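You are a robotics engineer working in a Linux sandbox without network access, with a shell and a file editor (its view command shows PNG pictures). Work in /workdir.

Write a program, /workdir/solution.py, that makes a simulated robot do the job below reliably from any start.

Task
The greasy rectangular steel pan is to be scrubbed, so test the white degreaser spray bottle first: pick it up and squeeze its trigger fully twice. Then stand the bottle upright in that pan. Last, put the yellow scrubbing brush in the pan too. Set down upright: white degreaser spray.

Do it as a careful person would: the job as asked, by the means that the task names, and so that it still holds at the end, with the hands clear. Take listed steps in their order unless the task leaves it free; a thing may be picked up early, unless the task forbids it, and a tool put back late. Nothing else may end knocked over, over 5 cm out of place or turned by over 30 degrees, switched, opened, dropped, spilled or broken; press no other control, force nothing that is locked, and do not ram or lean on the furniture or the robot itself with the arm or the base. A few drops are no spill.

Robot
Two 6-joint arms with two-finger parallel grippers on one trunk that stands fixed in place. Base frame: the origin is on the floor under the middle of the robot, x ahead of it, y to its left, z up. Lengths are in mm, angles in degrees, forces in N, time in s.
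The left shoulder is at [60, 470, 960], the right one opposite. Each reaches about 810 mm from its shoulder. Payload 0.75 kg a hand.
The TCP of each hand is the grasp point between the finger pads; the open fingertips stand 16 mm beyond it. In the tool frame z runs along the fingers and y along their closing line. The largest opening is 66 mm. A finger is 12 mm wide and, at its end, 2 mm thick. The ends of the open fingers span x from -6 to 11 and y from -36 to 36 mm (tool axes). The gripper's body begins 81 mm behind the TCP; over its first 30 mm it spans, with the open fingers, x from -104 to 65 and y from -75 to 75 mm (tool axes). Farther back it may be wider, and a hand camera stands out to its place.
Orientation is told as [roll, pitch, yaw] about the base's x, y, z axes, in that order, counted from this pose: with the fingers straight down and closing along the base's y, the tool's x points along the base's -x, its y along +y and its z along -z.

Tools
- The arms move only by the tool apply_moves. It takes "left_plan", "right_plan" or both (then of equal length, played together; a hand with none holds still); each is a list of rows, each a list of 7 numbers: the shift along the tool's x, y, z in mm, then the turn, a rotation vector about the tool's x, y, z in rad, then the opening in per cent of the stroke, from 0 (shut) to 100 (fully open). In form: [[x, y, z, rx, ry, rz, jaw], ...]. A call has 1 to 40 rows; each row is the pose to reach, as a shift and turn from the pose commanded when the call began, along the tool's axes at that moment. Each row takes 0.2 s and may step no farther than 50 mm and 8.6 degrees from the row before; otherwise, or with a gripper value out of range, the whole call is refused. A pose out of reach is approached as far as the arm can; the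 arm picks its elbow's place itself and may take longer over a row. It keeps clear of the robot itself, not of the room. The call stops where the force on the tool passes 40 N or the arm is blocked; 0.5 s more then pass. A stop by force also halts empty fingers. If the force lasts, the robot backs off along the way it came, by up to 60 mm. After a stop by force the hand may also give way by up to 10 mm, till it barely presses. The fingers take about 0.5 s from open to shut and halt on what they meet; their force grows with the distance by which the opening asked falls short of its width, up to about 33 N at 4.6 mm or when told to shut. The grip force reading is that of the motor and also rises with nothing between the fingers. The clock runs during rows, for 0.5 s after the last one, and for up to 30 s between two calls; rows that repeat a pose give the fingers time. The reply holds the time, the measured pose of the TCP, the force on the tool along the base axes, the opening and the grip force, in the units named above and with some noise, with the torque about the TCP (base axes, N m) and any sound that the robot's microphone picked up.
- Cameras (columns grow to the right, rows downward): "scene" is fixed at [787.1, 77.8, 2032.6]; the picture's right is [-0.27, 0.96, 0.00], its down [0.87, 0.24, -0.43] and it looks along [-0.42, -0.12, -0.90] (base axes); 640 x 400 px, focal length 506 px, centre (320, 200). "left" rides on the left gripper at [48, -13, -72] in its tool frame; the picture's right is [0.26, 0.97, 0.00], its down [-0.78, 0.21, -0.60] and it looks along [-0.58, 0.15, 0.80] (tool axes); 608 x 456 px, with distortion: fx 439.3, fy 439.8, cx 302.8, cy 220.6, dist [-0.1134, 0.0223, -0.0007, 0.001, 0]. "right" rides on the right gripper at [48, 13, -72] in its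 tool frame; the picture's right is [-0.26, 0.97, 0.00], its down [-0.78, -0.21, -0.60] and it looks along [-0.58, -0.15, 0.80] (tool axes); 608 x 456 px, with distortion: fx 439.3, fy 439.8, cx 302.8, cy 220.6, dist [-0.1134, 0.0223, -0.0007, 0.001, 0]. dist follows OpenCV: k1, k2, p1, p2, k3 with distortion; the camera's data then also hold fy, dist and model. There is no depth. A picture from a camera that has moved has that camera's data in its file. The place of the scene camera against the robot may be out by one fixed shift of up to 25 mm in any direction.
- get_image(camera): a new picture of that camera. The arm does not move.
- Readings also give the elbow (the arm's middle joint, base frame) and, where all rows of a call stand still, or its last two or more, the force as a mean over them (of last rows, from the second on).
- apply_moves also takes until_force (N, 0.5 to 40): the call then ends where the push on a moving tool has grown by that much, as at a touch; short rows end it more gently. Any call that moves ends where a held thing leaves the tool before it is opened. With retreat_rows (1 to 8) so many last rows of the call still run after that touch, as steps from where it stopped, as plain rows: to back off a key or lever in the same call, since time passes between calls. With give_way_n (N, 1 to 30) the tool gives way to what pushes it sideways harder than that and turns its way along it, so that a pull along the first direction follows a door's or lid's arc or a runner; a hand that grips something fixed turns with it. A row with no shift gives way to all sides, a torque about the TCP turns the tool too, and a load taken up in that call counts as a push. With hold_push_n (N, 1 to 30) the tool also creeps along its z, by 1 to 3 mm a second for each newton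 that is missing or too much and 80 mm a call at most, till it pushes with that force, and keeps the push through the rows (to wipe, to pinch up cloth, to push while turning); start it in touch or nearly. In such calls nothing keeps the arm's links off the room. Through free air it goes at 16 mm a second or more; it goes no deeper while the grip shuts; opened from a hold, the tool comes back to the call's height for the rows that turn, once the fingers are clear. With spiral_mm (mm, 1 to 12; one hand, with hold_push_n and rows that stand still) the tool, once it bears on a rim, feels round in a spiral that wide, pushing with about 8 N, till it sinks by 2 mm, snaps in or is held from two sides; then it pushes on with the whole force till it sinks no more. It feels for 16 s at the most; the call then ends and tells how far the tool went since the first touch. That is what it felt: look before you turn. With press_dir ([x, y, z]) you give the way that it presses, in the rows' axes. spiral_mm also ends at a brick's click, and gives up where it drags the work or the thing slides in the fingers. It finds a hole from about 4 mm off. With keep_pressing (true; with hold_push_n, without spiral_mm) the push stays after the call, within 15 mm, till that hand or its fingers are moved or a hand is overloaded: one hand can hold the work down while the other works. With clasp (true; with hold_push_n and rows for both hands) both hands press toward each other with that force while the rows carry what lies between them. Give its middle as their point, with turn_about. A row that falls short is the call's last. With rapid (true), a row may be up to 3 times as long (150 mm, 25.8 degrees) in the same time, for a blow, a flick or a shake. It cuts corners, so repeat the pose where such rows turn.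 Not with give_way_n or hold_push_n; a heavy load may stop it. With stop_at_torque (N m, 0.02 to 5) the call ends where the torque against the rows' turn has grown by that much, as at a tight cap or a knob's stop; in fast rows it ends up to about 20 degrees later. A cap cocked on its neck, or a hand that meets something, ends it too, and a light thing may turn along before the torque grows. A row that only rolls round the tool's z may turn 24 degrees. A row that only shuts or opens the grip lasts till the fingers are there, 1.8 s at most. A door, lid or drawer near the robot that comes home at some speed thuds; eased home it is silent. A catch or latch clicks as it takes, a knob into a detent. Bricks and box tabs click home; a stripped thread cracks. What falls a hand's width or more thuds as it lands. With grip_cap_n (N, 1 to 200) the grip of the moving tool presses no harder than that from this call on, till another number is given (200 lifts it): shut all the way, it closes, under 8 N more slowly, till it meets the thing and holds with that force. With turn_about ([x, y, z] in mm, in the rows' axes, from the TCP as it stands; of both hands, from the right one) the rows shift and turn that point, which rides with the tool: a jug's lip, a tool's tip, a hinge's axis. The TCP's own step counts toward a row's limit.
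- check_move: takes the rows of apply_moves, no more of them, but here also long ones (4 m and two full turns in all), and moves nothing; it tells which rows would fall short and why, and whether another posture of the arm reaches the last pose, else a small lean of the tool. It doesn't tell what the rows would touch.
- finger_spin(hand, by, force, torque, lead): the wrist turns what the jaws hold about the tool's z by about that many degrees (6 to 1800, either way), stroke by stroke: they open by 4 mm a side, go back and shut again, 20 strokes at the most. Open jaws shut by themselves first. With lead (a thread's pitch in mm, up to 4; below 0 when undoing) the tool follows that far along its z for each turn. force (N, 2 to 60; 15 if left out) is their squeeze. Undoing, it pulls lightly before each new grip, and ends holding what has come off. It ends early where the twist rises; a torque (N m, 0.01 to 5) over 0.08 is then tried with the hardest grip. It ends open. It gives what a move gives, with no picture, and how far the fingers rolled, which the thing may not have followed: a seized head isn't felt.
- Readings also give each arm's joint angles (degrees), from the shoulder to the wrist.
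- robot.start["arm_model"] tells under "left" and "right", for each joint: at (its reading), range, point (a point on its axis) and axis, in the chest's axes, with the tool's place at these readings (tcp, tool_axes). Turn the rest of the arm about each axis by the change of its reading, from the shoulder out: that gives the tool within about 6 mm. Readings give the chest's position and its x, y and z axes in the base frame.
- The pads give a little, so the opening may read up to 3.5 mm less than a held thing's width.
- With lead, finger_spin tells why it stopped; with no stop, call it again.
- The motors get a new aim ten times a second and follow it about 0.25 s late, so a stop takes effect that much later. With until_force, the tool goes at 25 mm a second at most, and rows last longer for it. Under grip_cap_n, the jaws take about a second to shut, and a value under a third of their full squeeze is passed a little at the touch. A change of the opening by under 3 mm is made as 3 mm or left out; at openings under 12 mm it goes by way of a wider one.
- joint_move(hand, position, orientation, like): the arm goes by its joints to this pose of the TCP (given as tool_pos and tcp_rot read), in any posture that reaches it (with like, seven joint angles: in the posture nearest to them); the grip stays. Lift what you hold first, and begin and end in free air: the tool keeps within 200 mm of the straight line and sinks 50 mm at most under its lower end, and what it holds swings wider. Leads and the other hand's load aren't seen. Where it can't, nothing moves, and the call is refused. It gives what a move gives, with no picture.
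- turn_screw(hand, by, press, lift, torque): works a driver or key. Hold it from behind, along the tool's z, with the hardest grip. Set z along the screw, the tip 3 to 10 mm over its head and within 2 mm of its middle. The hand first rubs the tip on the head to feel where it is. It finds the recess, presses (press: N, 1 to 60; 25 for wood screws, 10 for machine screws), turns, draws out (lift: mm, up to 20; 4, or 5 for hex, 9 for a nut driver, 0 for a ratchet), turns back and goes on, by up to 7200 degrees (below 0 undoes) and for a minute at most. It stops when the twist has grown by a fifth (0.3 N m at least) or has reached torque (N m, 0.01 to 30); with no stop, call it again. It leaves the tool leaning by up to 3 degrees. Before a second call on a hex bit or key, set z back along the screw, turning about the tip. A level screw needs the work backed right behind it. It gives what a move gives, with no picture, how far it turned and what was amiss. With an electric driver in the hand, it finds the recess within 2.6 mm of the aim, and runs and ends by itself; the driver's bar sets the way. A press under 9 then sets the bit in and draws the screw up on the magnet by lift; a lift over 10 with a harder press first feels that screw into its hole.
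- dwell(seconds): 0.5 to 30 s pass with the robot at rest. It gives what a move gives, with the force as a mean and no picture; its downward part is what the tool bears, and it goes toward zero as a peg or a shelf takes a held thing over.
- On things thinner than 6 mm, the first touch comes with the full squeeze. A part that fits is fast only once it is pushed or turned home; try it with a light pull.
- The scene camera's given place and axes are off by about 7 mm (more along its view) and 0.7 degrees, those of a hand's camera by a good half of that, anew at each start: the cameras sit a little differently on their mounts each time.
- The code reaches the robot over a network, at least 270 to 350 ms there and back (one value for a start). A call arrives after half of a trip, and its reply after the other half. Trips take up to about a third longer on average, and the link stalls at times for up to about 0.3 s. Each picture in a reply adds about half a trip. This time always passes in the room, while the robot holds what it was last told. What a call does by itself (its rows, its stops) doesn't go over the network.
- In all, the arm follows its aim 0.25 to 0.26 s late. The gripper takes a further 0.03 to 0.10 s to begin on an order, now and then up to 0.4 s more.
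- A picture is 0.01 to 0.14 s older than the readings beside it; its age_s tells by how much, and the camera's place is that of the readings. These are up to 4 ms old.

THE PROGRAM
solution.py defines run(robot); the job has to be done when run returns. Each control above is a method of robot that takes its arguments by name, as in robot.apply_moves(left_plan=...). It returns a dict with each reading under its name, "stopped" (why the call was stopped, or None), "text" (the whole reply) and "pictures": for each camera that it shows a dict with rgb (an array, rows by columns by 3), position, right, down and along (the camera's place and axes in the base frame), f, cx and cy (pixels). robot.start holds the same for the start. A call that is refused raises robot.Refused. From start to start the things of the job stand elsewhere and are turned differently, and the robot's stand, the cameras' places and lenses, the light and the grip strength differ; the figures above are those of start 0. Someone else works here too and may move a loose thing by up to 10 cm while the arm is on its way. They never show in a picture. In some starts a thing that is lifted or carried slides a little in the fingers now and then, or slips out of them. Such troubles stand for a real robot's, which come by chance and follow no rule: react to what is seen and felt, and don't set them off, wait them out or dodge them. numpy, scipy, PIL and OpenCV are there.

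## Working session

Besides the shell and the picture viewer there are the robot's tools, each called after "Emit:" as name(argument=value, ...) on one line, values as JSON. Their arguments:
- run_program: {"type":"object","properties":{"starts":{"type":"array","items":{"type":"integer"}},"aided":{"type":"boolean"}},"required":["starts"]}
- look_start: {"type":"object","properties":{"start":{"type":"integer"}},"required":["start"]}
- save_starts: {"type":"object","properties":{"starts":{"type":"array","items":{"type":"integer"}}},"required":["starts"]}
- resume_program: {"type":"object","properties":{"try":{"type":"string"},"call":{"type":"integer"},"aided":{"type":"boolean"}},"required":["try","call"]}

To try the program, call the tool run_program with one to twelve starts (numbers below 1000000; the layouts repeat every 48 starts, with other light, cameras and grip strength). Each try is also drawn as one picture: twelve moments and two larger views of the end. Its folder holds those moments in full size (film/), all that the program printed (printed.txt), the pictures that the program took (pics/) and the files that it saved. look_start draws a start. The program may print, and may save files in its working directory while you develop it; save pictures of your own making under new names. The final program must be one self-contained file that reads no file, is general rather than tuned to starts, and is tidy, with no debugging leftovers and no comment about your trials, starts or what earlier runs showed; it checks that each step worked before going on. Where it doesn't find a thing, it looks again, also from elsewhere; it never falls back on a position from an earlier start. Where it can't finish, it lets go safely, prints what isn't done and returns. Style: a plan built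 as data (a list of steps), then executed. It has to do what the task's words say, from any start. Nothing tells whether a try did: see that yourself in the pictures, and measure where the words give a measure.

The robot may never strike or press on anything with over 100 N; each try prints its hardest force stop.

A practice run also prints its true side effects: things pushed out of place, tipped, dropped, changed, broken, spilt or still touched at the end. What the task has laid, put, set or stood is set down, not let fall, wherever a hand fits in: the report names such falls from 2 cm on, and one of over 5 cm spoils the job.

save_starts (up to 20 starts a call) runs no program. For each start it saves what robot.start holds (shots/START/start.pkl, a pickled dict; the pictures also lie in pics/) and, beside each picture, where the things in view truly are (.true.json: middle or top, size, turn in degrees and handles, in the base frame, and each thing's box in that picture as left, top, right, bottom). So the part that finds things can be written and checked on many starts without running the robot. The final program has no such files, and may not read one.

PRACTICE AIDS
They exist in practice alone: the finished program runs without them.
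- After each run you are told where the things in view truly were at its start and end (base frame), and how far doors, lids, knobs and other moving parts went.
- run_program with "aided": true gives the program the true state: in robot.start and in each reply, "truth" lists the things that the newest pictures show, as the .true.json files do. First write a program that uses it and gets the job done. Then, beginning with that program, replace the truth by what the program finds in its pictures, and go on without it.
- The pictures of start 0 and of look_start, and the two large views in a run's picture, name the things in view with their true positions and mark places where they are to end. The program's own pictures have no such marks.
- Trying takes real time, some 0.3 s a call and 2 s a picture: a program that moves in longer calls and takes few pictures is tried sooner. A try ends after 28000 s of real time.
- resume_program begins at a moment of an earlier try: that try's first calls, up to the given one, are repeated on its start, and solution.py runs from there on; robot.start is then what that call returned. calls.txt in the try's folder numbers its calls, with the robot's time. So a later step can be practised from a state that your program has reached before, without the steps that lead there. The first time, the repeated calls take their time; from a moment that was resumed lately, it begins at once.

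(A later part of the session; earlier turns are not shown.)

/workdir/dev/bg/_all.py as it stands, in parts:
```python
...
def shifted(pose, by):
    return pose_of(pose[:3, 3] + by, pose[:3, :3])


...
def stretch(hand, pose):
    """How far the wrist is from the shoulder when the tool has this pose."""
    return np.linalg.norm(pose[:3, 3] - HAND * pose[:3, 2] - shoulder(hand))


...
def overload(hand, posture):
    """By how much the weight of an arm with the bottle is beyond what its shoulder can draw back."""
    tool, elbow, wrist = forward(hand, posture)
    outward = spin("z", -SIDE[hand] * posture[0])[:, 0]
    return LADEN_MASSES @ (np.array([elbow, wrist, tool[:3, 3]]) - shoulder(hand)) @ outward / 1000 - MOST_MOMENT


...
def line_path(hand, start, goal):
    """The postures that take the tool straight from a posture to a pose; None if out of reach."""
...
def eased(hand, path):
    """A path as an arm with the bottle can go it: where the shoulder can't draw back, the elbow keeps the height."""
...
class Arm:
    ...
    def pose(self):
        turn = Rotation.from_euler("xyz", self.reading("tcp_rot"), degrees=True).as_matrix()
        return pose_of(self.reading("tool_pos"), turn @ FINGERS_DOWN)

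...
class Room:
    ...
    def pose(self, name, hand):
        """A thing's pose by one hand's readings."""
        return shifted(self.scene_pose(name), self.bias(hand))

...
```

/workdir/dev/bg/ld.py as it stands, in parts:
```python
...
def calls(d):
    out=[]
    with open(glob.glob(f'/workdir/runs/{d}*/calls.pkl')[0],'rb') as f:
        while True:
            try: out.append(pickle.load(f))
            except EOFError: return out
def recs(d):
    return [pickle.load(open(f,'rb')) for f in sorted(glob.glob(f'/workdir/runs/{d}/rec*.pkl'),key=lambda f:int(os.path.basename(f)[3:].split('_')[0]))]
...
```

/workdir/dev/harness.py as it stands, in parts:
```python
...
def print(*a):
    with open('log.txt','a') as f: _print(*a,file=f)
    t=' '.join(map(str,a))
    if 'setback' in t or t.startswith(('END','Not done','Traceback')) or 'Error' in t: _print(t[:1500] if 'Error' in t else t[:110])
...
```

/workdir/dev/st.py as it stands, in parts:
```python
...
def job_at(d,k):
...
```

```bash
cd /workdir/dev/src; cat i_skills.py j_job.py
```

```text
# ---------------------------------------------------------------- skills

HELD_WIDTH = {"bottle": (27.0, 42.0), "brush": (19.0, 33.0)}
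PULLED_WIDTH = (44.0, 52.2)     # of collar and trigger together when the trigger is at its stop
MOST_SLIDE = 14.0               # a bottle that has slid farther leaves no room for the other hand
MOVED = 25.0                    # a thing seen this far from where it was has been moved
LOOKOUTS = [np.array([waist, -25.0, elbow, 0, 120, 0]) for waist, elbow in ((45, 64), (20, 78), (60, 88))]


def upright(pose, about):
    """The pose without its tilt, turned about a point of the thing."""
    return turned(pose, righting(pose[:3, 2]), apply(pose, about))


class Skills:
    def __init__(self, rig, room):
        self.rig, self.room = rig, room

    # -- getting about

    def route(self, arm, goal):
        """The legs of a way to a posture, or None; the bottle stays upright on it."""
        if goal is None:
            return None
        fields = [(Obstacles(self.room.solids(arm.hand) + [(TRUNK_SOLID, np.eye(4))]), 1.0),
                  (Obstacles(self.room.unseen(arm.hand)), 0.5)]
        return free_route(arm.hand, arm.posture, goal, fields, arm.cloud, arm.held == "bottle", 32 if arm.held else 50)

    def way_down(self, arm, pose):
        """The tool's poses from above a place for the held thing down to it."""
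        goal = pose @ arm.grip
        if not self.room.over_pan(pose[:3, 3] - self.room.bias(arm.hand), PAN_BOTTOM):
            return [shifted(goal, LIFT * UP), goal]
        above = over_rim(arm.hand, arm.held, goal)
        return [short_of(arm.hand, above) if arm.held == "bottle" else above, above, goal]

    def can_carry(self, arm, pose):
        return self.route(arm, easiest_posture(arm.hand, pose @ arm.grip)) is not None

    def can_put(self, arm, pose):
        first, *further = self.way_down(arm, pose)
        legs = self.route(arm, easiest_posture(arm.hand, first))
        return legs is not None and arm.path_through(further, legs[-1][-1]) is not None

    def legs_to(self, arm, goal):
        legs = self.route(arm, goal)
        if legs is None:
            raise Setback(f"the {arm.hand} arm finds no free way")
        return legs

    def withdraw(self, arm, opening=FULL_OPENING):
        """Opens an empty hand and takes it back out the way it went in."""
        way, arm.way_out = arm.way_out, []
        if arm.jaw < 100:
            arm.set_jaw(opening, 3)
        while way and arm.path_through(way) is None:
            way.pop()
        if way:
            arm.move(*way, pace=12)

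    def travel(self, arm, goal):
        """Takes an empty hand to a posture."""
        self.withdraw(arm)
        if goal is None or np.abs(goal - arm.posture).max() > 3:
            for leg in self.legs_to(arm, goal):
                arm.swing(leg[-1])

    def park(self):
        """Takes the empty hands out to the sides, the one that is farther out first."""
        empty = [arm for arm in self.rig.arms.values() if not arm.held]
        for arm in empty:
            self.withdraw(arm)
        for arm in sorted(empty, key=lambda a: -SIDE[a.hand] * a.pose[1, 3]):
            self.travel(arm, PARKED)

    def search_about(self):
        """Looks from several sides with the empty hands' cameras until no thing is missing."""
        for arm in self.rig.arms.values():
            for posture in LOOKOUTS:
                if self.room.missing() and not arm.held:
                    self.travel(arm, posture)
                    self.room.look_out(arm)
            self.park()

    def measure_slide(self, arm):
        """Notes how the bottle has slid, down or toward the palm, since the last look; gives how far down."""
        slope = collar_slope(arm.look(), arm.pose @ inverse(arm.fresh[0] if arm.fresh else arm.grip))
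        if slope is None:
            return 0.0
        fresh_grip, fresh_slope = arm.fresh = arm.fresh or (arm.grip, slope)
        camera = (fresh_grip @ arm.mount)[:3, 3]
        down = (COLLAR - camera[2]) * max(1 - slope / fresh_slope, 0)
        inward = (np.hypot(*camera[:2]) - COLLAR_RADIUS) * max(1 - fresh_slope / slope, 0)
        grip = shifted(fresh_grip, down * UP + inward * unit(fresh_grip[:3, 2] * (1, 1, 0)))
        if distance(grip, arm.grip) < 5:
            return 0.0
        arm.grip, before = grip, arm.grip
        return grip[2, 3] - before[2, 3]

    def keep_height(self, arm):
        """Lifts the bottle by as much as it has slid."""
        slide = self.measure_slide(arm) if arm.held == "bottle" else 0.0
        if slide > 0:
            arm.move(shifted(arm.pose, slide * UP), pace=10)

    def carry(self, arm, goal):
        """Takes a laden hand to a pose."""
        arm.goal = goal
        for leg in self.legs_to(arm, easiest_posture(arm.hand, goal)):
            arm.follow(leg, 18)
        arm.settle(goal, 4, 12)
        self.keep_height(arm)

    # -- coming close to a thing

    def sight_again(self, arm, name, expected, slack, all_round=False):
        """The thing's pose by the hand's camera; it looks a second time, more widely, before giving up."""
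        pose = self.room.sight(arm, name, expected, slack, (-12, 0, 12) if slack > MOVED else (0,), all_round)
        if pose is None:
            pose = self.room.sight(arm, name, expected, slack + 20, (-24, -12, 0, 12, 24), all_round)
        if pose is None:
            raise Setback(f"the {arm.hand} hand's camera doesn't see the {name}")
        return pose

    def close_in(self, arm, name, pose, stages):
        """From the first stage on to the last, each time by a new look at the thing; gives its pose."""
        for k, stage in enumerate(stages[1:], 1):
            arm.way_out = [pose @ earlier for earlier in stages[k - 1::-1]]
            arm.move(pose @ stage, pace=max(5.0, 14.0 - 3 * k))
            seen = self.sight_again(arm, name, pose, 10)
            if np.linalg.norm(apply(seen, LOOK[name].middle) - apply(pose, LOOK[name].middle)) > MOVED:
                raise Setback(f"the {name} has moved")
            pose = seen
        return pose

    # -- taking and setting down

    def pick(self, arm, name, grip):
        room, stages, middle = self.room, APPROACH[name](grip), LOOK[name].middle
        planned, arm.goal = room.poses[name], room.pose(name, arm.hand) @ grip
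        self.travel(arm, easiest_posture(arm.hand, room.pose(name, arm.hand) @ stages[0]))
        room.survey()
        if name not in room.poses or distance(room.poses[name], planned) > MOVED:
            raise Setback(f"the {name} has been moved")
        pose = self.sight_again(arm, name, room.pose(name, arm.hand), 45, all_round=True)
        if abs(wrap(yaw_of(pose) - yaw_of(planned))) > 36:
            room.poses[name] = standing(*room.poses[name][:3, 3], yaw_of(pose))
            raise Setback(f"the {name} is turned otherwise than it seemed")
        arm.move(pose @ stages[0])
        pose = self.close_in(arm, name, self.sight_again(arm, name, pose, 12), stages)
        if distance(arm.pose, pose @ grip) > 3:
            arm.move(pose @ grip, pace=5)
        if name not in room.seen_by_hand:
            room.biases[arm.hand] = apply(pose, middle) - apply(room.poses[name], middle)
        arm.set_jaw(HELD_WIDTH[name][1], 1)
        arm.set_jaw(0, 3)
        if not HELD_WIDTH[name][0] < arm.opening < HELD_WIDTH[name][1]:
            raise Setback(f"the fingers missed the {name}")
        arm.grip = inverse(upright(pose, grip[:3, 3])) @ arm.pose
        arm.held, way_out, arm.way_out = name, arm.way_out, []
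        high = room.in_pan(name) or name == "brush"
        del room.poses[name]
        arm.fresh, arm.way_out = None, [shifted(way_out[-1], 30 * UP)]
        self.keep_height(arm)
        arm.settle(over_rim(arm.hand, name, arm.pose) if high else shifted(arm.pose, LIFT * UP), 8, 10)
        self.keep_height(arm)
        arm.way_out = []

    def touch_down(self, arm, goal):
        """Lowers the load toward a pose of the tool until it sinks no more; gives how high above it that is."""
        top, stalls = arm.pose, 0
        height = top[2, 3] - goal[2, 3]
        while stalls < 2:
            above = arm.pose[2, 3] - goal[2, 3]
            if above < -35:
                raise Setback(f"the {arm.held} meets no ground")
            step = 6.0 if stalls or above < 36 else min(22.0, above - 24)
            aim = blend(goal, top, max(above - step, 0) / height)
            arm.move(shifted(aim, min(above - step, 0) * UP), pace=8)
            stalls = stalls + 1 if above - (arm.pose[2, 3] - goal[2, 3]) < 0.35 * step else 0
        return arm.pose[2, 3] - goal[2, 3]

    def set_down(self, arm, pose):
        """From above a pose of the thing: lowers it till it stands, lets go and draws back."""
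        room, name, top = self.room, arm.held, arm.pose
        early = self.touch_down(arm, pose @ arm.grip)
        if early > 45:
            arm.move(top, pace=10)
            raise Setback(f"the {name} met something on its way down")
        rest = arm.load_pose
        level = pose[2, 3] - room.bias(arm.hand)[2]
        room.poses[name] = standing(*(rest[:2, 3] - room.bias(arm.hand)[:2]), level, yaw_of(rest))
        arm.held = arm.goal = None
        arm.move(arm.pose)
        arm.set_jaw(HELD_WIDTH[name][1], 2)
        if name == "bottle":
            slide = arm.grip[2, 3] + early - WAIST
            if slide > MOST_SLIDE:
                arm.move(shifted(arm.pose, -slide * UP), pace=8)
            arm.way_out = waist_approach(arm.pose)[-2::-1]
        else:
            arm.way_out = [shifted(arm.pose, 30 * UP), top]
            self.withdraw(arm, HELD_WIDTH[name][1] + 12)
        self.withdraw(arm)

    def put_on_counter(self, arm, pose):
        if pose is None:
            raise Setback(f"there is no free place on the counter for the {arm.held}")
        self.carry(arm, self.way_down(arm, pose)[0])
        if np.hypot(*(arm.load_pose - pose)[:2, 3]) > 2 * MOVED:
            raise Setback(f"the {arm.held} did not get to its place on the counter")
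        self.set_down(arm, pose)

    def put_in_pan(self, arm, pose):
        """Holds the thing above its place, looks how it stands to the pan, and sets it down."""
        room, name = self.room, arm.held
        inside = inverse(room.pose("pan", arm.hand)) @ pose
        self.carry(arm, self.way_down(arm, pose)[0])
        for _ in range(3):
            room.check_over_pan(arm)
            pose = room.pose("pan", arm.hand) @ inside
            hover = over_rim(arm.hand, name, pose @ arm.grip)
            off = distance(arm.pose, hover)
            if off > 2 * MOVED:
                raise Setback("the pan is not where it was")
            if off > 3:
                arm.settle(hover, 3, 10)
            if off < 10:
                break
        if distance(arm.pose, hover) > 16:
            raise Setback(f"the {name} did not get over its place in the pan")
        self.keep_height(arm)
        self.set_down(arm, pose)

    # -- the trigger

    def reach_for_trigger(self, arm, side):
        """Brings an empty hand up to the trigger of the bottle in the other hand; gives the bottle's pose."""
        stages = trigger_approach(side)[:-1]
        pose = self.room.pose("bottle", arm.hand)
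        self.travel(arm, easiest_posture(arm.hand, pose @ stages[0]))
        pose = self.sight_again(arm, "bottle", pose, 45)
        arm.move(pose @ stages[0])
        pose = self.close_in(arm, "bottle", self.sight_again(arm, "bottle", pose, 12), stages)
        middle = BOTTLE.middle
        self.room.biases[arm.hand] = apply(pose, middle) - apply(self.room.scene_pose("bottle"), middle)
        return pose

    def pull_trigger(self, arm, side, pose, lower):
        """One stroke, from the hand's last stage and back to it; gives whether the trigger reached its stop."""
        *stages, seat = [shifted(stage, -lower * UP) for stage in (*trigger_approach(side), trigger_seat(side))]
        pose = self.close_in(arm, "bottle", pose, stages[-2:])
        arm.way_out = [pose @ stage for stage in stages[::-1]]
        arm.move(pose @ seat, pace=5)
        arm.set_jaw(0, 5)
        width, view = arm.opening, arm.look()
        arm.set_jaw(FULL_OPENING, 3)
        arm.move(*arm.way_out[:2], pace=5)
        arm.way_out = arm.way_out[2:]
        pulled = trigger_pull(view, pose)
        if pulled is None:
            return PULLED_WIDTH[0] < width < PULLED_WIDTH[1]
        return PULLED_WIDTH[0] < width < PULLED_WIDTH[1] + 1.5 and pulled == TRIGGER_STOP

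# ---------------------------------------------------------------- the job

class Job:
    """The steps' actions, and what has been achieved so far."""

    def __init__(self, robot):
        self.rig = Rig(robot)
        self.room = Room(self.rig)
        self.skills = Skills(self.rig, self.room)
        self.squeezes = 0
        self.bottle_taken = False
        self.bad_grip = False           # the trigger can't be worked with the bottle held as it is
        self.at_trigger = None          # the side from which the free hand stands ready at the trigger
        self.begun = self.looked_over = False

    def holds(self, name):
        return self.rig.holding(name) is not None

    def begin(self):
        if any(arm.mount is None for arm in self.rig.arms.values()):
            pictures = self.rig.robot.start["pictures"]
            for hand, arm in self.rig.arms.items():
                arm.calibrate(pictures[hand])
            self.room.survey(self.room.overview(pictures["scene"]))
        self.skills.park()
        self.room.poses.clear()
        self.begun = True

    def find_things(self):
        self.skills.park()
        self.room.survey()
        if self.room.missing():
            self.skills.search_about()
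            self.room.survey()
        if self.room.missing():
            raise Setback("not seen: " + ", ".join(self.room.missing()))

    def take(self, hand, name, grip):
        if hand is None:
            raise Setback(f"no hand can reach the {name}")
        self.skills.travel(self.rig.arms[OTHER[hand]], PARKED)
        self.skills.pick(self.rig.arms[hand], name, grip)

    def take_bottle(self):
        poses = {hand: self.room.pose("bottle", hand) for hand in SIDE}
        _, hand, grip = Choices(self.room).bottle_grip(poses, self.squeezes < 2, 10 if self.bottle_taken else 0)
        self.take(hand, "bottle", grip)
        self.bottle_taken, self.bad_grip = True, False

    def regrips_bottle(self, choices, arm, cost):
        """Stands the bottle on the counter, to be taken anew, if going on in this grip costs more."""
        if cost < choices.cost_anew(arm.lean):
            return False
        anew, pose = choices.bottle_stop(arm, self.squeezes < 2, partial(self.skills.can_put, arm))
        if cost < anew:
            return False
        self.skills.put_on_counter(arm, pose)
        return True

    def check_grip(self, holder):
        self.skills.measure_slide(holder)
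        if holder.grip[2, 3] > WAIST + MOST_SLIDE:
            raise Setback("the bottle has slid in the fingers")

    def present_trigger(self):
        holder, choices = self.rig.holding("bottle"), Choices(self.room)
        cost, station, side = np.inf, None, None
        if not self.bad_grip and holder.grip[2, 3] <= WAIST + MOST_SLIDE:
            cost, station, side = choices.station(holder.hand, holder.lean, grip_bearing(holder.grip),
                                                  partial(self.skills.can_carry, holder))
        if not self.regrips_bottle(choices, holder, cost):
            self.skills.carry(holder, station @ holder.grip)
            self.check_grip(holder)
            self.skills.reach_for_trigger(self.rig.other(holder), side)
            self.at_trigger = side

    def squeeze(self):
        holder = self.rig.holding("bottle")
        arm = self.rig.other(holder)
        for lower in (0, 4):
            self.check_grip(holder)
            pose = self.skills.sight_again(arm, "bottle", self.room.pose("bottle", arm.hand), 10)
            if self.skills.pull_trigger(arm, self.at_trigger, pose, lower):
                self.squeezes += 1
                return
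        self.bad_grip = True
        raise Setback("the trigger does not go all the way")

    def stand_bottle(self):
        self.stand_back()
        if self.room.missing():
            return
        arm, choices = self.rig.holding("bottle"), Choices(self.room)
        self.skills.keep_height(arm)
        cost, pose = choices.bottle_place(arm.hand, arm.lean, heading(arm.grip[:3, 2]), partial(self.skills.can_put, arm))
        if not self.regrips_bottle(choices, arm, cost):
            self.skills.put_in_pan(arm, pose)
            self.stand_back()

    def take_brush(self):
        choices = Choices(self.room)
        _, hand, dip = choices.brush_way(*self.room.poses["bottle"][:2, 3])
        if hand is None:
            raise Setback("no hand can bring the brush into the pan")
        _, first, grip = choices.brush_fetch(hand, dip)
        self.take(first, "brush", grip)

    def lay_brush(self):
        arm = self.rig.holding("brush")
        end, dip = min(itertools.product((0, 180), BRUSH_DIPS), key=lambda g: angle_between(handle_grip(*g), arm.grip))
        _, pose, in_pan = Choices(self.room).brush_use(arm.hand, dip, self.room.poses["bottle"][:3, 3])
        if pose is None:
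            raise Setback("there is no room for the brush in the pan")
        pose = pose @ handle_grip(0, dip) @ inverse(handle_grip(end, dip))
        (self.skills.put_in_pan if in_pan else self.skills.put_on_counter)(arm, pose)

    def stand_back(self):
        """Takes the empty hands out of the way and looks how things stand."""
        self.at_trigger = None
        self.skills.park()
        self.room.survey()

    def look_over(self):
        self.stand_back()
        self.looked_over = bottle_stands(self) and self.room.in_pan("brush")

    def recover(self):
        for arm in self.rig.arms.values():
            if arm.goal is not None:
                arm.shunned, arm.goal = arm.shunned + [arm.goal], None
        self.stand_back()
        for name in self.room.seen_by_hand:
            if name == "pan" or not self.room.in_pan(name):
                self.room.poses.pop(name, None)

    def give_up(self):
        """Sets down what is held, where there is room or else where it is, and takes the hands clear."""
        for arm in self.rig.arms.values():
            for _ in range(3):
                if arm.held:
                    options = Planner(self.room, arm.hand).counter_options(arm)
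                    pose = next((pose for _, pose in options if self.skills.can_put(arm, pose)), None)
                    with reported():
                        self.skills.put_on_counter(arm, pose)
                    arm.shunned += [arm.goal] * (arm.goal is not None)
            if arm.held:
                with reported():
                    self.skills.set_down(arm, Planner(self.room, arm.hand).spot_below(arm))
        with reported():
            self.skills.park()


@dataclass(frozen=True)
class Step:
    words: str
    done: object        # tells from the job's state whether the step is behind it
    action: object


def bottle_stands(job):
    return job.squeezes >= 2 and job.room.in_pan("bottle")


PLAN = [
    Step("take the hands out of the view", lambda job: job.begun, Job.begin),
    Step("find the pan, the bottle and the brush", lambda job: not job.room.missing(), Job.find_things),
    Step("pick up the bottle", lambda job: job.holds("bottle") or bottle_stands(job), Job.take_bottle),
    Step("bring the free hand to the trigger", lambda job: job.at_trigger or job.squeezes >= 2, Job.present_trigger),
    Step("squeeze the trigger fully", lambda job: job.squeezes >= 1, Job.squeeze),
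    Step("squeeze the trigger fully again", lambda job: job.squeezes >= 2, Job.squeeze),
    Step("stand the bottle upright in the pan", bottle_stands, Job.stand_bottle),
    Step("pick up the brush", lambda job: job.holds("brush") or job.room.in_pan("brush"), Job.take_brush),
    Step("put the brush in the pan", lambda job: job.room.in_pan("brush"), Job.lay_brush),
    Step("take the hands clear and look the work over", lambda job: job.looked_over, Job.look_over),
]
MOST_ACTIONS, MOST_SETBACKS = 50, 8


@contextmanager
def reported(setbacks=None):
    """Prints a setback, and adds it to a list, instead of passing it on."""
    try:
        yield
    except Setback as setback:
        print(f"  setback: {setback}")
        if setbacks is not None:
            setbacks.append(setback)


def run(robot):
    job, setbacks = Job(robot), []
    for _ in range(MOST_ACTIONS):
        step = next((step for step in PLAN if not step.done(job)), None)
        if step is None or len(setbacks) > MOST_SETBACKS:
            break
        print(step.words)
        before = len(setbacks)
        with reported(setbacks):
            step.action(job)
        if len(setbacks) > before:
            with reported():
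                job.recover()
    undone = [step.words for step in PLAN if not step.done(job)]
    if undone:
        job.give_up()
        print("Not done:", "; ".join(undone))
    else:
        print("The job is done.")
```

```bash
cd /workdir/dev; cat st.py; cat harness.py; cat mk.sh; cat ld.py | head -60
```

```text
from ld import *
np.set_printoptions(suppress=True,precision=1,linewidth=200)
def job_at(d,k):
    r=recs(d)[k-1]
    class R:
        start=r['read']
    job=Job(R())
    for h,a in job.rig.arms.items():
        a.held,a.grip=r['held'][h]; a.mount=r['mount'][h]
    job.room.poses,job.room.biases,job.room.camera_error=dict(r['poses']),dict(r['biases']),r['camera_error']
    return job

# ======== dev harness ========
import pickle as _pk, time as _time, traceback as _tb, functools as _ft
np.set_printoptions(suppress=True,precision=1,linewidth=220)
_N={'pan':'steam pan','bottle':'white degreaser spray','brush':'scrubbing brush'}
class _D: truth={}; n=0; calls=0; job=None; trig=None; fresh=set()
_print=print
def print(*a):
    with open('log.txt','a') as f: _print(*a,file=f)
    t=' '.join(map(str,a))
    if 'setback' in t or t.startswith(('END','Not done','Traceback')) or 'Error' in t: _print(t[:1500] if 'Error' in t else t[:110])
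def _tp(t):
    if 'degreaser' in t['name']:
        return standing(*t['centre'][:2],t['foot_top_z'][0],t['yaw']+180)@pose_of((-6.5,0,0))
    return standing(*t['centre'][:2],t['foot_top_z'][0],t['yaw'])
def _ts(name):
    t=_D.truth.get(_N[name])
    if not t: return '?'
    P=_tp(t); s=f"true {P[:3,3]} yaw {yaw_of(P):.0f} tilt {t.get('tilt')}"
    if name!='pan' and _N['pan'] in _D.truth:
        L=inverse(_tp(_D.truth[_N['pan']]))@P
        if (abs(L[:2,3])<PAN_OUTSIDE).all(): s+=f" inpan {L[:3,3]}"
    return s
def _take(rep):
    tr=rep.get('truth')
    if tr:
        for t in (tr['things'] if isinstance(tr,dict) else tr): _D.truth[t['name']]=t
def _log(*a): print(f"   [{_D.calls} t{_D.job.rig.readings.get('time_s',0):.0f}]",*a)
_call=Rig.call
def _c(self,name,**k):
    real=self.robot
    class P:
        Refused=real.Refused
        def __getattr__(s,n):
            def f(**kk):
                
                try: rep=getattr(real,n)(**kk)
                except real.Refused as e: _log("REFUSED",n,str(e)[:300],np.round(kk.get('like',0))); raise
                _D.calls+=1; _take(rep)
                with open('calls.pkl','ab') as fh: _pk.dump((_D.calls,n,kk,{a:b for a,b in rep.items() if a not in('pictures','truth','arm_model')},{h:(a.held,a.lead,a.sense) for h,a in self.arms.items()}),fh)
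                extra=[l for l in rep["text"].split("\n") if l.strip() and not l.startswith(("left_","right_","chest","time","left joints","right joints","truth","pictures","taken","stops so far"))]
                if extra: _log("TEXT",n,[e[:160] for e in extra])
                return rep
            return f
    self.robot=P()
    try: return _call(self,name,**k)
    finally: self.robot=real
Rig.call=_c
_pic=Rig.picture
def _p(self,cam):
    p=_pic(self,cam); _D.n+=1; room=_D.job.room
    q=dict(p); q['rgb']=cv2.imencode('.png',np.asarray(p['rgb'],np.uint8))[1]
    _D.rec={"pic":q,"cam":cam,"call":_D.calls,"read":{k:v for k,v in self.readings.items() if k not in("pictures","arm_model")},"truth":dict(_D.truth),
      "mount":{h:a.mount for h,a in self.arms.items()},"held":{h:(a.held,a.grip) for h,a in self.arms.items()},"poses":dict(room.poses),"biases":dict(room.biases),"camera_error":room.camera_error,"fits":[]}
    _D.recname=f"rec{_D.n:02d}_{cam}.pkl"; _save(); return p
def _save(): _pk.dump(_D.rec,open(_D.recname,'wb'))
Rig.picture=_p
_fn=find_near; _D.found=[]
def find_near(view,look,expected,*a,**k):
    s=_fn(view,look,expected,*a,**k); _D.found.append(s); return s
_sg=Room.sight
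def _s(room,arm,name,expected,*a):
    _D.found=[]; p=_sg(room,arm,name,expected,*a); look=LOOK[name]
    _D.rec['fits'].append((name,expected,p,a)); _save()
    s=next((s for s in _D.found if s and s.pose is p),_D.found[0])
    if s is None: _log(f"#{_D.n} {name} none")
    else:
        L=inverse(s.pose)@arm.pose
        _log(f"#{_D.n} {_D.rec['cam'][0]} {name} sc {s.score:.2f} seen {s.seen:.2f} col {s.colour:.2f} d",apply(s.pose,look.middle)-apply(expected,look.middle),f"dyaw {wrap(yaw_of(s.pose)-yaw_of(expected)):.0f} tilt {tilt_of(s.pose):.1f} tcp",L[:3,3])
    return p
Room.sight=_s
_tpull=trigger_pull
def trigger_pull(view,pose):
    _D.found=[]; a=_tpull(view,pose); _log('PULL',a,[s and round(s.score,2) for s in _D.found]); return a
def _wrap(cls,name,after,before=None):
    f=getattr(cls,name)
    def g(self,*a,**k):
        if before: before(self,*a,**k)
        r=f(self,*a,**k); after(self,r,*a,**k); return r
    setattr(cls,name,g)
def _surv(room,r,*a,**k):
    out=[]
    for n in SOLID:
        t=_D.truth.get(_N[n])
        if n in room.poses: out.append(f"{n} {room.poses[n][:3,3].round()} {yaw_of(room.poses[n]):.0f}"+(f" err {(room.poses[n]-_tp(t))[:2,3]}" if t else ""))
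        elif not room.rig.holding(n): out.append(n+" MISSING")
    _log(f"#{_D.n} survey",*out)
_wrap(Room,'survey',_surv)
_wrap(Room,'check_over_pan',lambda room,h,arm:_log("over pan",h and f"sc {h.score:.2f} seen {h.seen:.2f}","bias",room.bias(arm.hand),"believed",(inverse(room.poses['pan'])@room.scene_pose(arm.held))[:3,3],_ts(arm.held)))
def _peek(name):
    if AIDED_PEEK and _D.truth: _D.job.rig.picture('scene'); return _ts(name)
    return ''
_wrap(Skills,'pick',lambda sk,r,arm,name,grip:_log("picked",arm.hand,name,"open",arm.opening,"grip",arm.grip[:3,3],"bias",sk.room.bias(arm.hand),_peek(name)),lambda sk,arm,name,grip:_log("pick",arm.hand,name,f"bearing {heading(grip[:3,2]):.0f} dip {-np.degrees(np.arcsin(grip[2,2])):.0f}"))
_wrap(Skills,'touch_down',lambda sk,r,arm,goal:_log(f"touch {r:.1f} xy",(arm.pose-goal)[:2,3],"open",arm.opening,_peek(arm.held)))
_wrap(Skills,'carry',lambda sk,r,arm,goal:_log("carried to",arm.load_pose[:3,3],f"yaw {yaw_of(arm.load_pose):.0f} err {distance(arm.pose,goal):.1f} open",arm.opening,"q",arm.posture.round()))
def _jaw(arm,r,opening,rows=2):
    if opening==0 and _D.job.rig.other(arm).held=='bottle':
        _log("SHUT",arm.opening,_peek('bottle'),"trigger",_D.truth.get('degreaser trigger',{}).get('now'))
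_wrap(Arm,'set_jaw',_jaw)
_wrap(Skills,'measure_slide',lambda sk,r,arm:r and (_log('SLIDE',r,'grip',arm.grip[:3,3],'open',arm.opening,_peek('bottle')),_print('slide',round(r))))
_wrap(Arm,'calibrate',lambda arm,r,p:r<0.7 and print("   calibrate",arm.hand,round(r,2)))
_wrap(Skills,'legs_to',lambda sk,r,arm,*a:len(r)>1 and _log("route",arm.hand,len(r),"legs"))
_ji=Job.__init__
def _i(self,robot): _D.job=self; _take(robot.start); _ji(self,robot)
Job.__init__=_i
_run=run
def run(robot):
    try: _run(robot)
    except Exception: print(_tb.format_exc()[-1500:])
    print("END calls",_D.calls,"pics",_D.n,"t",_D.job.rig.readings.get('time_s'),"cpu",round(_time.process_time()))
AIDED_PEEK=True
#!/bin/bash
cd /workdir/dev; if [ "$1" = final ]; then cat src/*.py > ../solution.py; else cat src/*.py harness.py > ../solution.py; fi; python -m pyflakes ../solution.py 2>/dev/null; python -c "import ast;ast.parse(open('/workdir/solution.py').read())"
import glob,pickle,os
src=''.join(open(f).read() for f in sorted(glob.glob('/workdir/dev/src/*.py')))
open('/workdir/dev/_all.py','w').write(src)
from _all import *
from common import load,truth
def rec(d,k): return pickle.load(open(glob.glob(f'/workdir/runs/{d}*/rec{k:02d}_*.pkl')[0],'rb'))
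def true_pose(t):
    n=t['name']
    if 'degreaser' in n:
        P=standing(*t['centre'][:2],t['centre'][2]-155,t['yaw']+180); return P@pose_of((-6.5,0,0))
    return standing(*t['centre'][:2],t['foot_top_z'][0],t['yaw'])
def draw(view,items,S=1):
    im=np.clip(view.rgb[:,:,::-1],0,255); im=(im*(0.7+0.3*view.open[...,None])).astype(np.uint8)
    im=cv2.resize(im,None,fx=S,fy=S,interpolation=cv2.INTER_CUBIC)
    for parts,pose in items:
        _,px,_=view.outline(parts,pose,250)
        for u,v in px:
            if abs(u)<3000 and abs(v)<3000: cv2.circle(im,(int((u+.5)*S),int((v+.5)*S)),1 if S>1 else 1,(0,0,255),-1)
    return im

def calls(d):
    out=[]
    with open(glob.glob(f'/workdir/runs/{d}*/calls.pkl')[0],'rb') as f:
        while True:
            try: out.append(pickle.load(f))
            except EOFError: return out
def recs(d):
    return [pickle.load(open(f,'rb')) for f in sorted(glob.glob(f'/workdir/runs/{d}/rec*.pkl'),key=lambda f:int(os.path.basename(f)[3:].split('_')[0]))]
def picture(r):
    p=dict(r['pic'])
    if np.ndim(p['rgb'])<3: p['rgb']=cv2.imdecode(p['rgb'],1)
    return p
def tcp(r,h):
    return pose_of(r['read'][h+'_tool_pos'],Rotation.from_euler('xyz',r['read'][h+'_tcp_rot'],degrees=True).as_matrix()@FINGERS_DOWN)
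def view_of(r):
    p=picture(r); h=r['cam']
    if h=='scene': return View(p,shifted(View.camera_of(p),-(r['camera_error'] or 0)*UP))
    v=View(p,tcp(r,h)@r['mount'][h]); v.hide(finger_parts(r['read'][h+'_opening']),tcp(r,h),8); return v
def grid(ims,n,name='h.png',S=1):
    H=max(i.shape[0] for i in ims); W=max(i.shape[1] for i in ims)
    ims=[np.pad(i,((0,H-i.shape[0]),(0,W-i.shape[1]),(0,0))) for i in ims]; ims+=[ims[0]*0]*(-len(ims)%n)
    g=np.vstack([np.hstack(ims[k:k+n]) for k in range(0,len(ims),n)])
    if os.path.exists(name): os.remove(name)
    cv2.imwrite(name,cv2.resize(g,None,fx=S,fy=S,interpolation=cv2.INTER_AREA if S<1 else cv2.INTER_CUBIC))
```

```bash
cd /workdir/dev; pkill -f sim.py; cat > t12.py <<'E'
from st import *
for d,k in (('040_start2028',46),('040_start2052',42)):
    job=job_at(d,k); arm=job.rig.arms['right']
    print(d,arm.posture,'stretch',stretch('right',arm.pose),'over',overload('right',arm.posture), arm.pose[:3,3])
    C=calls(d); c=recs(d)[k-1]['call']
    for n,name,kk,rep,st in C[c-6:c+4]:
        print(n,name,len(kk.get('right_plan',[])),np.delete(rep['right_joint angles'],2),rep['right_tool_pos'],rep['right_wrist_force'],st['right'][1],rep.get('stopped'))
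    for v in ((5,0,0),(-5,0,0),(0,5,0),(0,-5,0),(0,0,5),(0,0,-5),(0,0,-50),(0,0,-130),(-10,-10,0),(-30,-30,0)):
        g=shifted(arm.pose,np.array(v,float)); p=line_path('right',arm.posture,g)
        print(v,p is not None, p and eased('right',p) is not None, p and p[-1])
E
python t12.py
```

```text
040_start2028 [ 50.5  41.4  42.4 -31.4   0.5  34.7] stretch 583.4735273000823 over 0.30625787395950743 [ 531.1  101.  1198.1]Traceback (most recent call last):
  File "/workdir/dev/t12.py", line 7, in <module>
    print(n,name,len(kk.get('right_plan',[])),np.delete(rep['right_joint angles'],2),rep['right_tool_pos'],rep['right_wrist_force'],st['right'][1],rep.get('stopped'))
                                                        ~~~^^^^^^^^^^^^^^^^^^^^^^
KeyError: 'right_joint angles'
```

```bash
cd /workdir/dev; sed -i 's/for n,name,kk,rep,st in C\[c-6:c+4\]:/for n,name,kk,rep,st in [x for x in C[c-8:c+6] if x[1]!="get_image"]:/' t12.py; python t12.py
```

```text
040_start2028 [ 50.5  41.4  42.4 -31.4   0.5  34.7] stretch 583.4735273000823 over 0.30625787395950743 [ 531.1  101.  1198.1]
109 apply_moves 25 [ 49.   37.2  51.3 -17.   -4.   21.2] [534.0, 82.0, 1189.5] [-7.2, -20.2, -6.2] [-0.1 -1.  -1.2  0.2 -0.3 -0.2] None
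110 apply_moves 5 [49.2 37.3 50.1 -7.  -3.4 10.4] [534.4, 81.2, 1197.4] [-5.4, -13.4, -15.9] [ 0.  -2.6 -1.2  0.2 -0.3 -0.2] None
113 apply_moves 19 [ 49.2  41.   43.6 -31.1  -1.3  34.5] [540.9, 91.0, 1197.8] [-1.1, -25.8, 0.2] [-0.1 -1.  -1.2 -0.2 -0.1  0.2] None
115 apply_moves 30 [ 50.5  41.4  42.4 -31.4   0.5  34.7] [531.1, 101.0, 1198.1] [0.6, -21.3, -0.6] [ 0.1 -1.  -1.2  0.2 -0.2 -0.2] None
120 apply_moves 40 [ 50.6  41.6  41.9 -31.6   0.8  34.9] [531.0, 101.3, 1199.6] [1.5, -17.9, -0.7] [ 0.1 -2.1  0.  -0.8  0.2 -0.2] None
121 apply_moves 1 [ 50.6  41.6  41.8 -31.6   0.8  34.9] [531.0, 101.4, 1199.5] [0.9, -15.9, -0.9] [ 0.1 -2.1  0.  -0.8  0.2 -0.2] None
122 apply_moves 10 [51.3 58.7 15.7 -1.7  9.8  3.5] [545.6, 134.2, 1165.8] [-8.4, -15.7, -7.6] [-0.1 -0.8 -0.  -0.8 -0.2  0.2] None
(5, 0, 0) True True [50.2 42.5 40.4  3.2  1.3  0.2]
(-5, 0, 0) False None None
(0, 5, 0) True True [ 50.9  42.7  39.9 -24.    1.6  27.2]
(0, -5, 0) True True [50.2 40.  45.  -0.2 -0.8  3.6]
(0, 0, 5) True True [ 50.6  41.5  41.2 -13.    1.5  16.3]
(0, 0, -5) True False [ 50.6  41.1  43.8  22.9  -0.9 -19.6]
(0, 0, -50) True True [50.6 41.  52.7  2.  -9.5  1.3]
(0, 0, -130) True True [ 50.6  44.6  61.6   0.9 -22.    2.5]
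(-10, -10, 0) True True [50.7 36.8 50.7  8.4 -3.3 -5.1]
(-30, -30, 0) True True [51.  29.4 63.3  5.4 -8.6 -2.1]
040_start2052 [ 33.4  38.2  47.3 -83.9 -76.2  95.5] stretch 576.2134734781514 over 0.12830676913909667 [ 435.8    9.3 1206.2]
101 joint_move 0 [ 52.1  28.2  65.9 -57.5 -20.1  60.5] [434.1, 105.0, 1197.8] [1.3, 0.7, -7.5] [ 0.1 -2.4 -0.2  0.4 -0.  -0.2] None
102 joint_move 0 [ 52.1  28.2  65.9 -57.5 -20.1  60.5] [433.9, 105.0, 1198.0] [1.5, 0.3, -7.1] [ 0.1 -2.4 -0.2  0.4 -0.  -0.2] None
105 apply_moves 19 [ 33.8  38.3  47.6 -83.6 -76.2  94.7] [433.4, 11.4, 1204.8] [-29.0, -17.8, -15.4] [-0.1 -0.8 -1.   0.3 -0.2  0.2] None
106 apply_moves 4 [ 33.5  38.4  47.1 -84.  -76.1  95.5] [435.8, 9.3, 1206.2] [-10.2, -6.1, -13.7] [-0.1 -2.2 -1.   0.3  0.3  0.2] None
109 apply_moves 8 [ 35.4  46.1  33.9 -86.2 -73.5 101.3] [443.7, 37.1, 1199.8] [6.9, 5.1, -0.4] [ 0.1 -0.9 -1.   0.3  0.3  0.2] stopped in row 8 (right hand): the force on the tool passed its limit at 40 N (the readings are from after the stop); the commanded pose is now the measured one
(5, 0, 0) True True [ 33.1  39.6  44.9 -84.2 -76.4  96.6]
(-5, 0, 0) True True [ 33.7  36.9  49.6 -83.7 -76.   94.4]
(0, 5, 0) True True [ 33.9  39.1  45.7 -84.1 -75.7  96.2]
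(0, -5, 0) True True [ 33.   37.4  48.8 -83.8 -76.7  94.9]
(0, 0, 5) True True [ 33.4  38.3  46.1 -84.2 -76.1  96.6]
(0, 0, -5) True True [ 33.4  38.1  48.5 -83.7 -76.3  94.4]
(0, 0, -50) True True [ 33.4  38.3  56.8 -81.7 -77.4  85.8]
(0, 0, -130) True True [ 33.4  42.1  65.4 -79.2 -79.5  73.2]
(-10, -10, 0) True True [ 33.1  34.1  54.4 -83.2 -76.9  92.4]
(-30, -30, 0) True True [ 32.4  27.3  66.  -82.2 -78.1  87.7]
```

```bash
cd /workdir; for s in 2029 3058; do echo == $s; grep -v "TEXT" runs/040_start$s/log.txt | grep -B7 "setback" | cut -c1-190; done
```

```text
== 2029
find the pan, the bottle and the brush
   [5 t8] #1 survey bottle [ 499. -305.  855.] -142 err [-34.   -2.6] brush [ 319. -274.  855.] 132 err [-37.3  -1. ] pan [409. 103. 855.] 175 err [-35.3   0.1]
pick up the bottle
   [5 t8] pick right bottle bearing -150 dip -8
   [10 t21] #2 survey bottle [ 499. -305.  855.] -142 err [-34.1  -2.9] brush [ 319. -274.  855.] 132 err [-36.8  -1.3] pan [409. 103. 855.] 175 err [-35.3   0.1]
   [11 t21] #3 r bottle sc 0.28 seen 0.31 col 1.00 d [ 20.1 -67.6 -13.3] dyaw 11 tilt 1.3 tcp [ 86.4 -18.3 224.9]
   [12 t21] #4 r bottle sc 0.20 seen 0.37 col 0.98 d [ 52.5 -43.6  72.7] dyaw -5 tilt 0.5 tcp [127.3   9.  136.4]
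  setback: the right hand's camera doesn't see the bottle
--
   [40 t76] route right 2 legs
   [44 t98] carried to [ 560.  -161.2  907.3] yaw -59 err 0.6 open 32.0 q [ 16.  23.  89. -68. -60.  61.]
   [49 t107] touch 21.2 xy [-0.5 -0.7] open 32.0 true [ 541.4 -147.6  854. ] yaw -56 tilt 5
pick up the bottle
   [54 t119] pick right bottle bearing 70 dip -8
   [54 t119] route right 2 legs
   [59 t129] #17 survey bottle [ 501. -162.  855.] -57 err [-34.1  -1.5] brush [ 319. -274.  855.] 132 err [-37.   -1.1] pan [409. 103. 855.] 175 err [-35.2   0.1]
  setback: the bottle has been moved
--
   [100 t213] #31 l bottle sc 0.75 seen 0.37 col 1.00 d [ 4.8  1.2 -1.2] dyaw -1 tilt 10.0 tcp [ 96.2 100.  277.7]
   [102 t216] #32 l bottle sc 0.66 seen 0.49 col 1.00 d [-0.7  0.5 -3. ] dyaw -0 tilt 10.1 tcp [ 68.   61.1 280.8]
   [104 t220] #33 l bottle sc 0.63 seen 0.49 col 1.00 d [-0.  -0.1 -0.3] dyaw 1 tilt 10.7 tcp [ 49.9  36.4 269.8]
   [106 t223] #34 l bottle sc 0.61 seen 0.55 col 1.00 d [ 0.1  0.8 -2.2] dyaw 0 tilt 10.7 tcp [ 30.7  16.6 262.7]
squeeze the trigger fully
   [108 t223] #36 l bottle sc 0.27 seen 0.44 col 1.00 d [ 2.2 10.7 -5.1] dyaw -4 tilt 0.9 tcp [ 21.6  17.  261.4]
   [109 t223] #37 l bottle sc 0.31 seen 0.49 col 1.00 d [4.4 3.4 5.8] dyaw -1 tilt 4.2 tcp [ 25.7  23.2 250.7]
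  setback: the left hand's camera doesn't see the bottle
== 3058
   [0 t0] #0 survey bottle [570. -82. 855.] 58 err [ 36.9 -23.7] brush [ 463. -278.  855.] 82 err [ 39.1 -28. ] pan [421. 198. 855.] 84 err [ 36.2 -20.5]
find the pan, the bottle and the brush
   [9 t14] #1 survey bottle [570. -82. 855.] 58 err [ 36.9 -23.6] brush [ 463. -277.  855.] 82 err [ 38.9 -27.3] pan [421. 198. 855.] 84 err [ 36.2 -20.3]
pick up the bottle
   [9 t14] pick right bottle bearing -20 dip -8
   [13 t26] #2 survey bottle [570. -82. 855.] 58 err [ 36.8 -23.7] brush [ 463. -277.  855.] 82 err [ 38.9 -27.3] pan [421. 198. 855.] 84 err [ 36.2 -20.3]
   [14 t26] #3 r bottle sc 0.56 seen 0.22 col 1.00 d [ 18.1  44.8 -11. ] dyaw 159 tilt 2.2 tcp [172.1  27.2 221.1]
  setback: the bottle is turned otherwise than it seemed
   [18 t36] #4 survey bottle [570. -82. 855.] -143 err [ 36.9 -23.6] brush [ 463. -277.  855.] 82 err [ 38.8 -27.3] pan [421. 198. 855.] 84 err [ 36.2 -20.3]
pick up the bottle
   [18 t36] pick right bottle bearing -160 dip -8
   [23 t49] #5 survey bottle [570. -82. 855.] -143 err [ 36.8 -23.7] brush [ 463. -277.  855.] 82 err [ 38.8 -27.3] pan [421. 198. 855.] 84 err [ 36.2 -20.4]
   [24 t49] #6 r bottle sc 0.19 seen 0.22 col 1.00 d [20.4  2.3 40.6] dyaw -4 tilt 2.1 tcp [139.9  42.9 172.4]
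   [25 t49] #7 r bottle sc 0.30 seen 0.35 col 1.00 d [ -6.5 -22.6  64.3] dyaw 8 tilt 1.5 tcp [108.7  14.2 147.2]
  setback: the right hand's camera doesn't see the bottle
   [30 t63] #8 survey bottle [570. -82. 855.] -143 err [ 36.8 -23.7] brush [ 463. -278.  855.] 82 err [ 38.9 -27.6] pan [421. 198. 855.] 84 err [ 36.2 -20.3]
pick up the bottle
   [30 t63] pick right bottle bearing 160 dip -8
   [30 t63] route right 2 legs
   [36 t78] #9 survey bottle [570. -82. 855.] -143 err [ 36.9 -23.7] brush [ 463. -278.  855.] 82 err [ 38.9 -27.6] pan [421. 198. 855.] 84 err [ 36.2 -20.4]
   [37 t78] #10 r bottle sc 0.62 seen 0.33 col 1.00 d [-46.5  19.4   7.8] dyaw -160 tilt 2.9 tcp [-92.   34.5 203.5]
  setback: the bottle is turned otherwise than it seemed
   [37 t78] route right 2 legs
   [43 t90] #11 survey bottle [570. -82. 855.] 57 err [ 36.7 -23.6] brush [ 463. -278.  855.] 83 err [ 38.8 -27.6] pan [421. 198. 855.] 84 err [ 36.2 -20.3]
pick up the bottle
   [43 t90] pick right bottle bearing -20 dip -8
   [47 t101] #12 survey bottle [570. -82. 855.] 57 err [ 36.8 -23.6] brush [ 463. -278.  855.] 83 err [ 38.8 -27.6] pan [421. 198. 855.] 84 err [ 36.2 -20.3]
   [48 t101] #13 r bottle sc 0.25 seen 0.24 col 0.97 d [-45.7  12.8  60.4] dyaw 15 tilt 2.3 tcp [-107.1   26.5  152.4]
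   [49 t101] #14 r bottle sc 0.34 seen 0.27 col 1.00 d [21.3 47.8 49.7] dyaw -21 tilt 6.5 tcp [-176.4  -19.4  158.6]
  setback: the right hand's camera doesn't see the bottle
   [53 t112] #15 survey bottle [570. -82. 855.] 58 err [ 36.8 -23.7] brush [ 463. -278.  855.] 82 err [ 38.8 -27.7] pan [421. 198. 855.] 84 err [ 36.2 -20.3]
pick up the bottle
   [53 t112] pick right bottle bearing 0 dip -8
   [58 t124] #16 survey bottle [570. -82. 855.] 58 err [ 36.8 -23.7] brush [ 463. -278.  855.] 82 err [ 38.8 -27.7] pan [421. 198. 855.] 84 err [ 36.2 -20.3]
   [59 t124] #17 r bottle sc 0.24 seen 0.18 col 1.00 d [11.2 -5.4 54.2] dyaw 12 tilt 0.6 tcp [-127.3   39.   157.3]
   [60 t124] #18 r bottle sc 0.29 seen 0.30 col 1.00 d [-23.2  -3.6 103.3] dyaw 23 tilt 3.7 tcp [-112.4   37.9  109.3]
  setback: the right hand's camera doesn't see the bottle
--
   [139 t318] #49 survey brush [ 463. -278.  855.] 83 err [ 38.9 -27.9] pan [421. 198. 855.] 84 err [ 36.1 -20.4]
   [139 t318] over pan sc 0.80 seen 0.37 bias [-46.3  22.8   4.6] believed [-87.2  53.6 139.1] true [314.3 139.5 995. ] yaw 84 tilt 2 inpan [ 86.5 -60.6 140. ]
   [154 t345] touch 0.5 xy [-2.   0.6] open 31.6 true [317.3 144.5 858. ] yaw 84 tilt 2 inpan [ 81.2 -58.2   3. ]
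   [163 t362] #52 survey bottle [348. 120. 859.] 71 err [ 34.3 -22.3] brush [ 463. -278.  855.] 82 err [ 38.8 -27.8] pan [421. 198. 855.] 84 err [ 36.2 -20.3]
pick up the brush
   [163 t362] pick right brush bearing 0 dip 60
   [166 t369] #53 survey bottle [348. 120. 859.] 71 err [ 34.3 -22.3] brush [ 488. -225.  855.] 83 err [ 39.1 -27.3] pan [421. 198. 855.] 84 err [ 36.2 -20.3]
  setback: the brush has been moved
```

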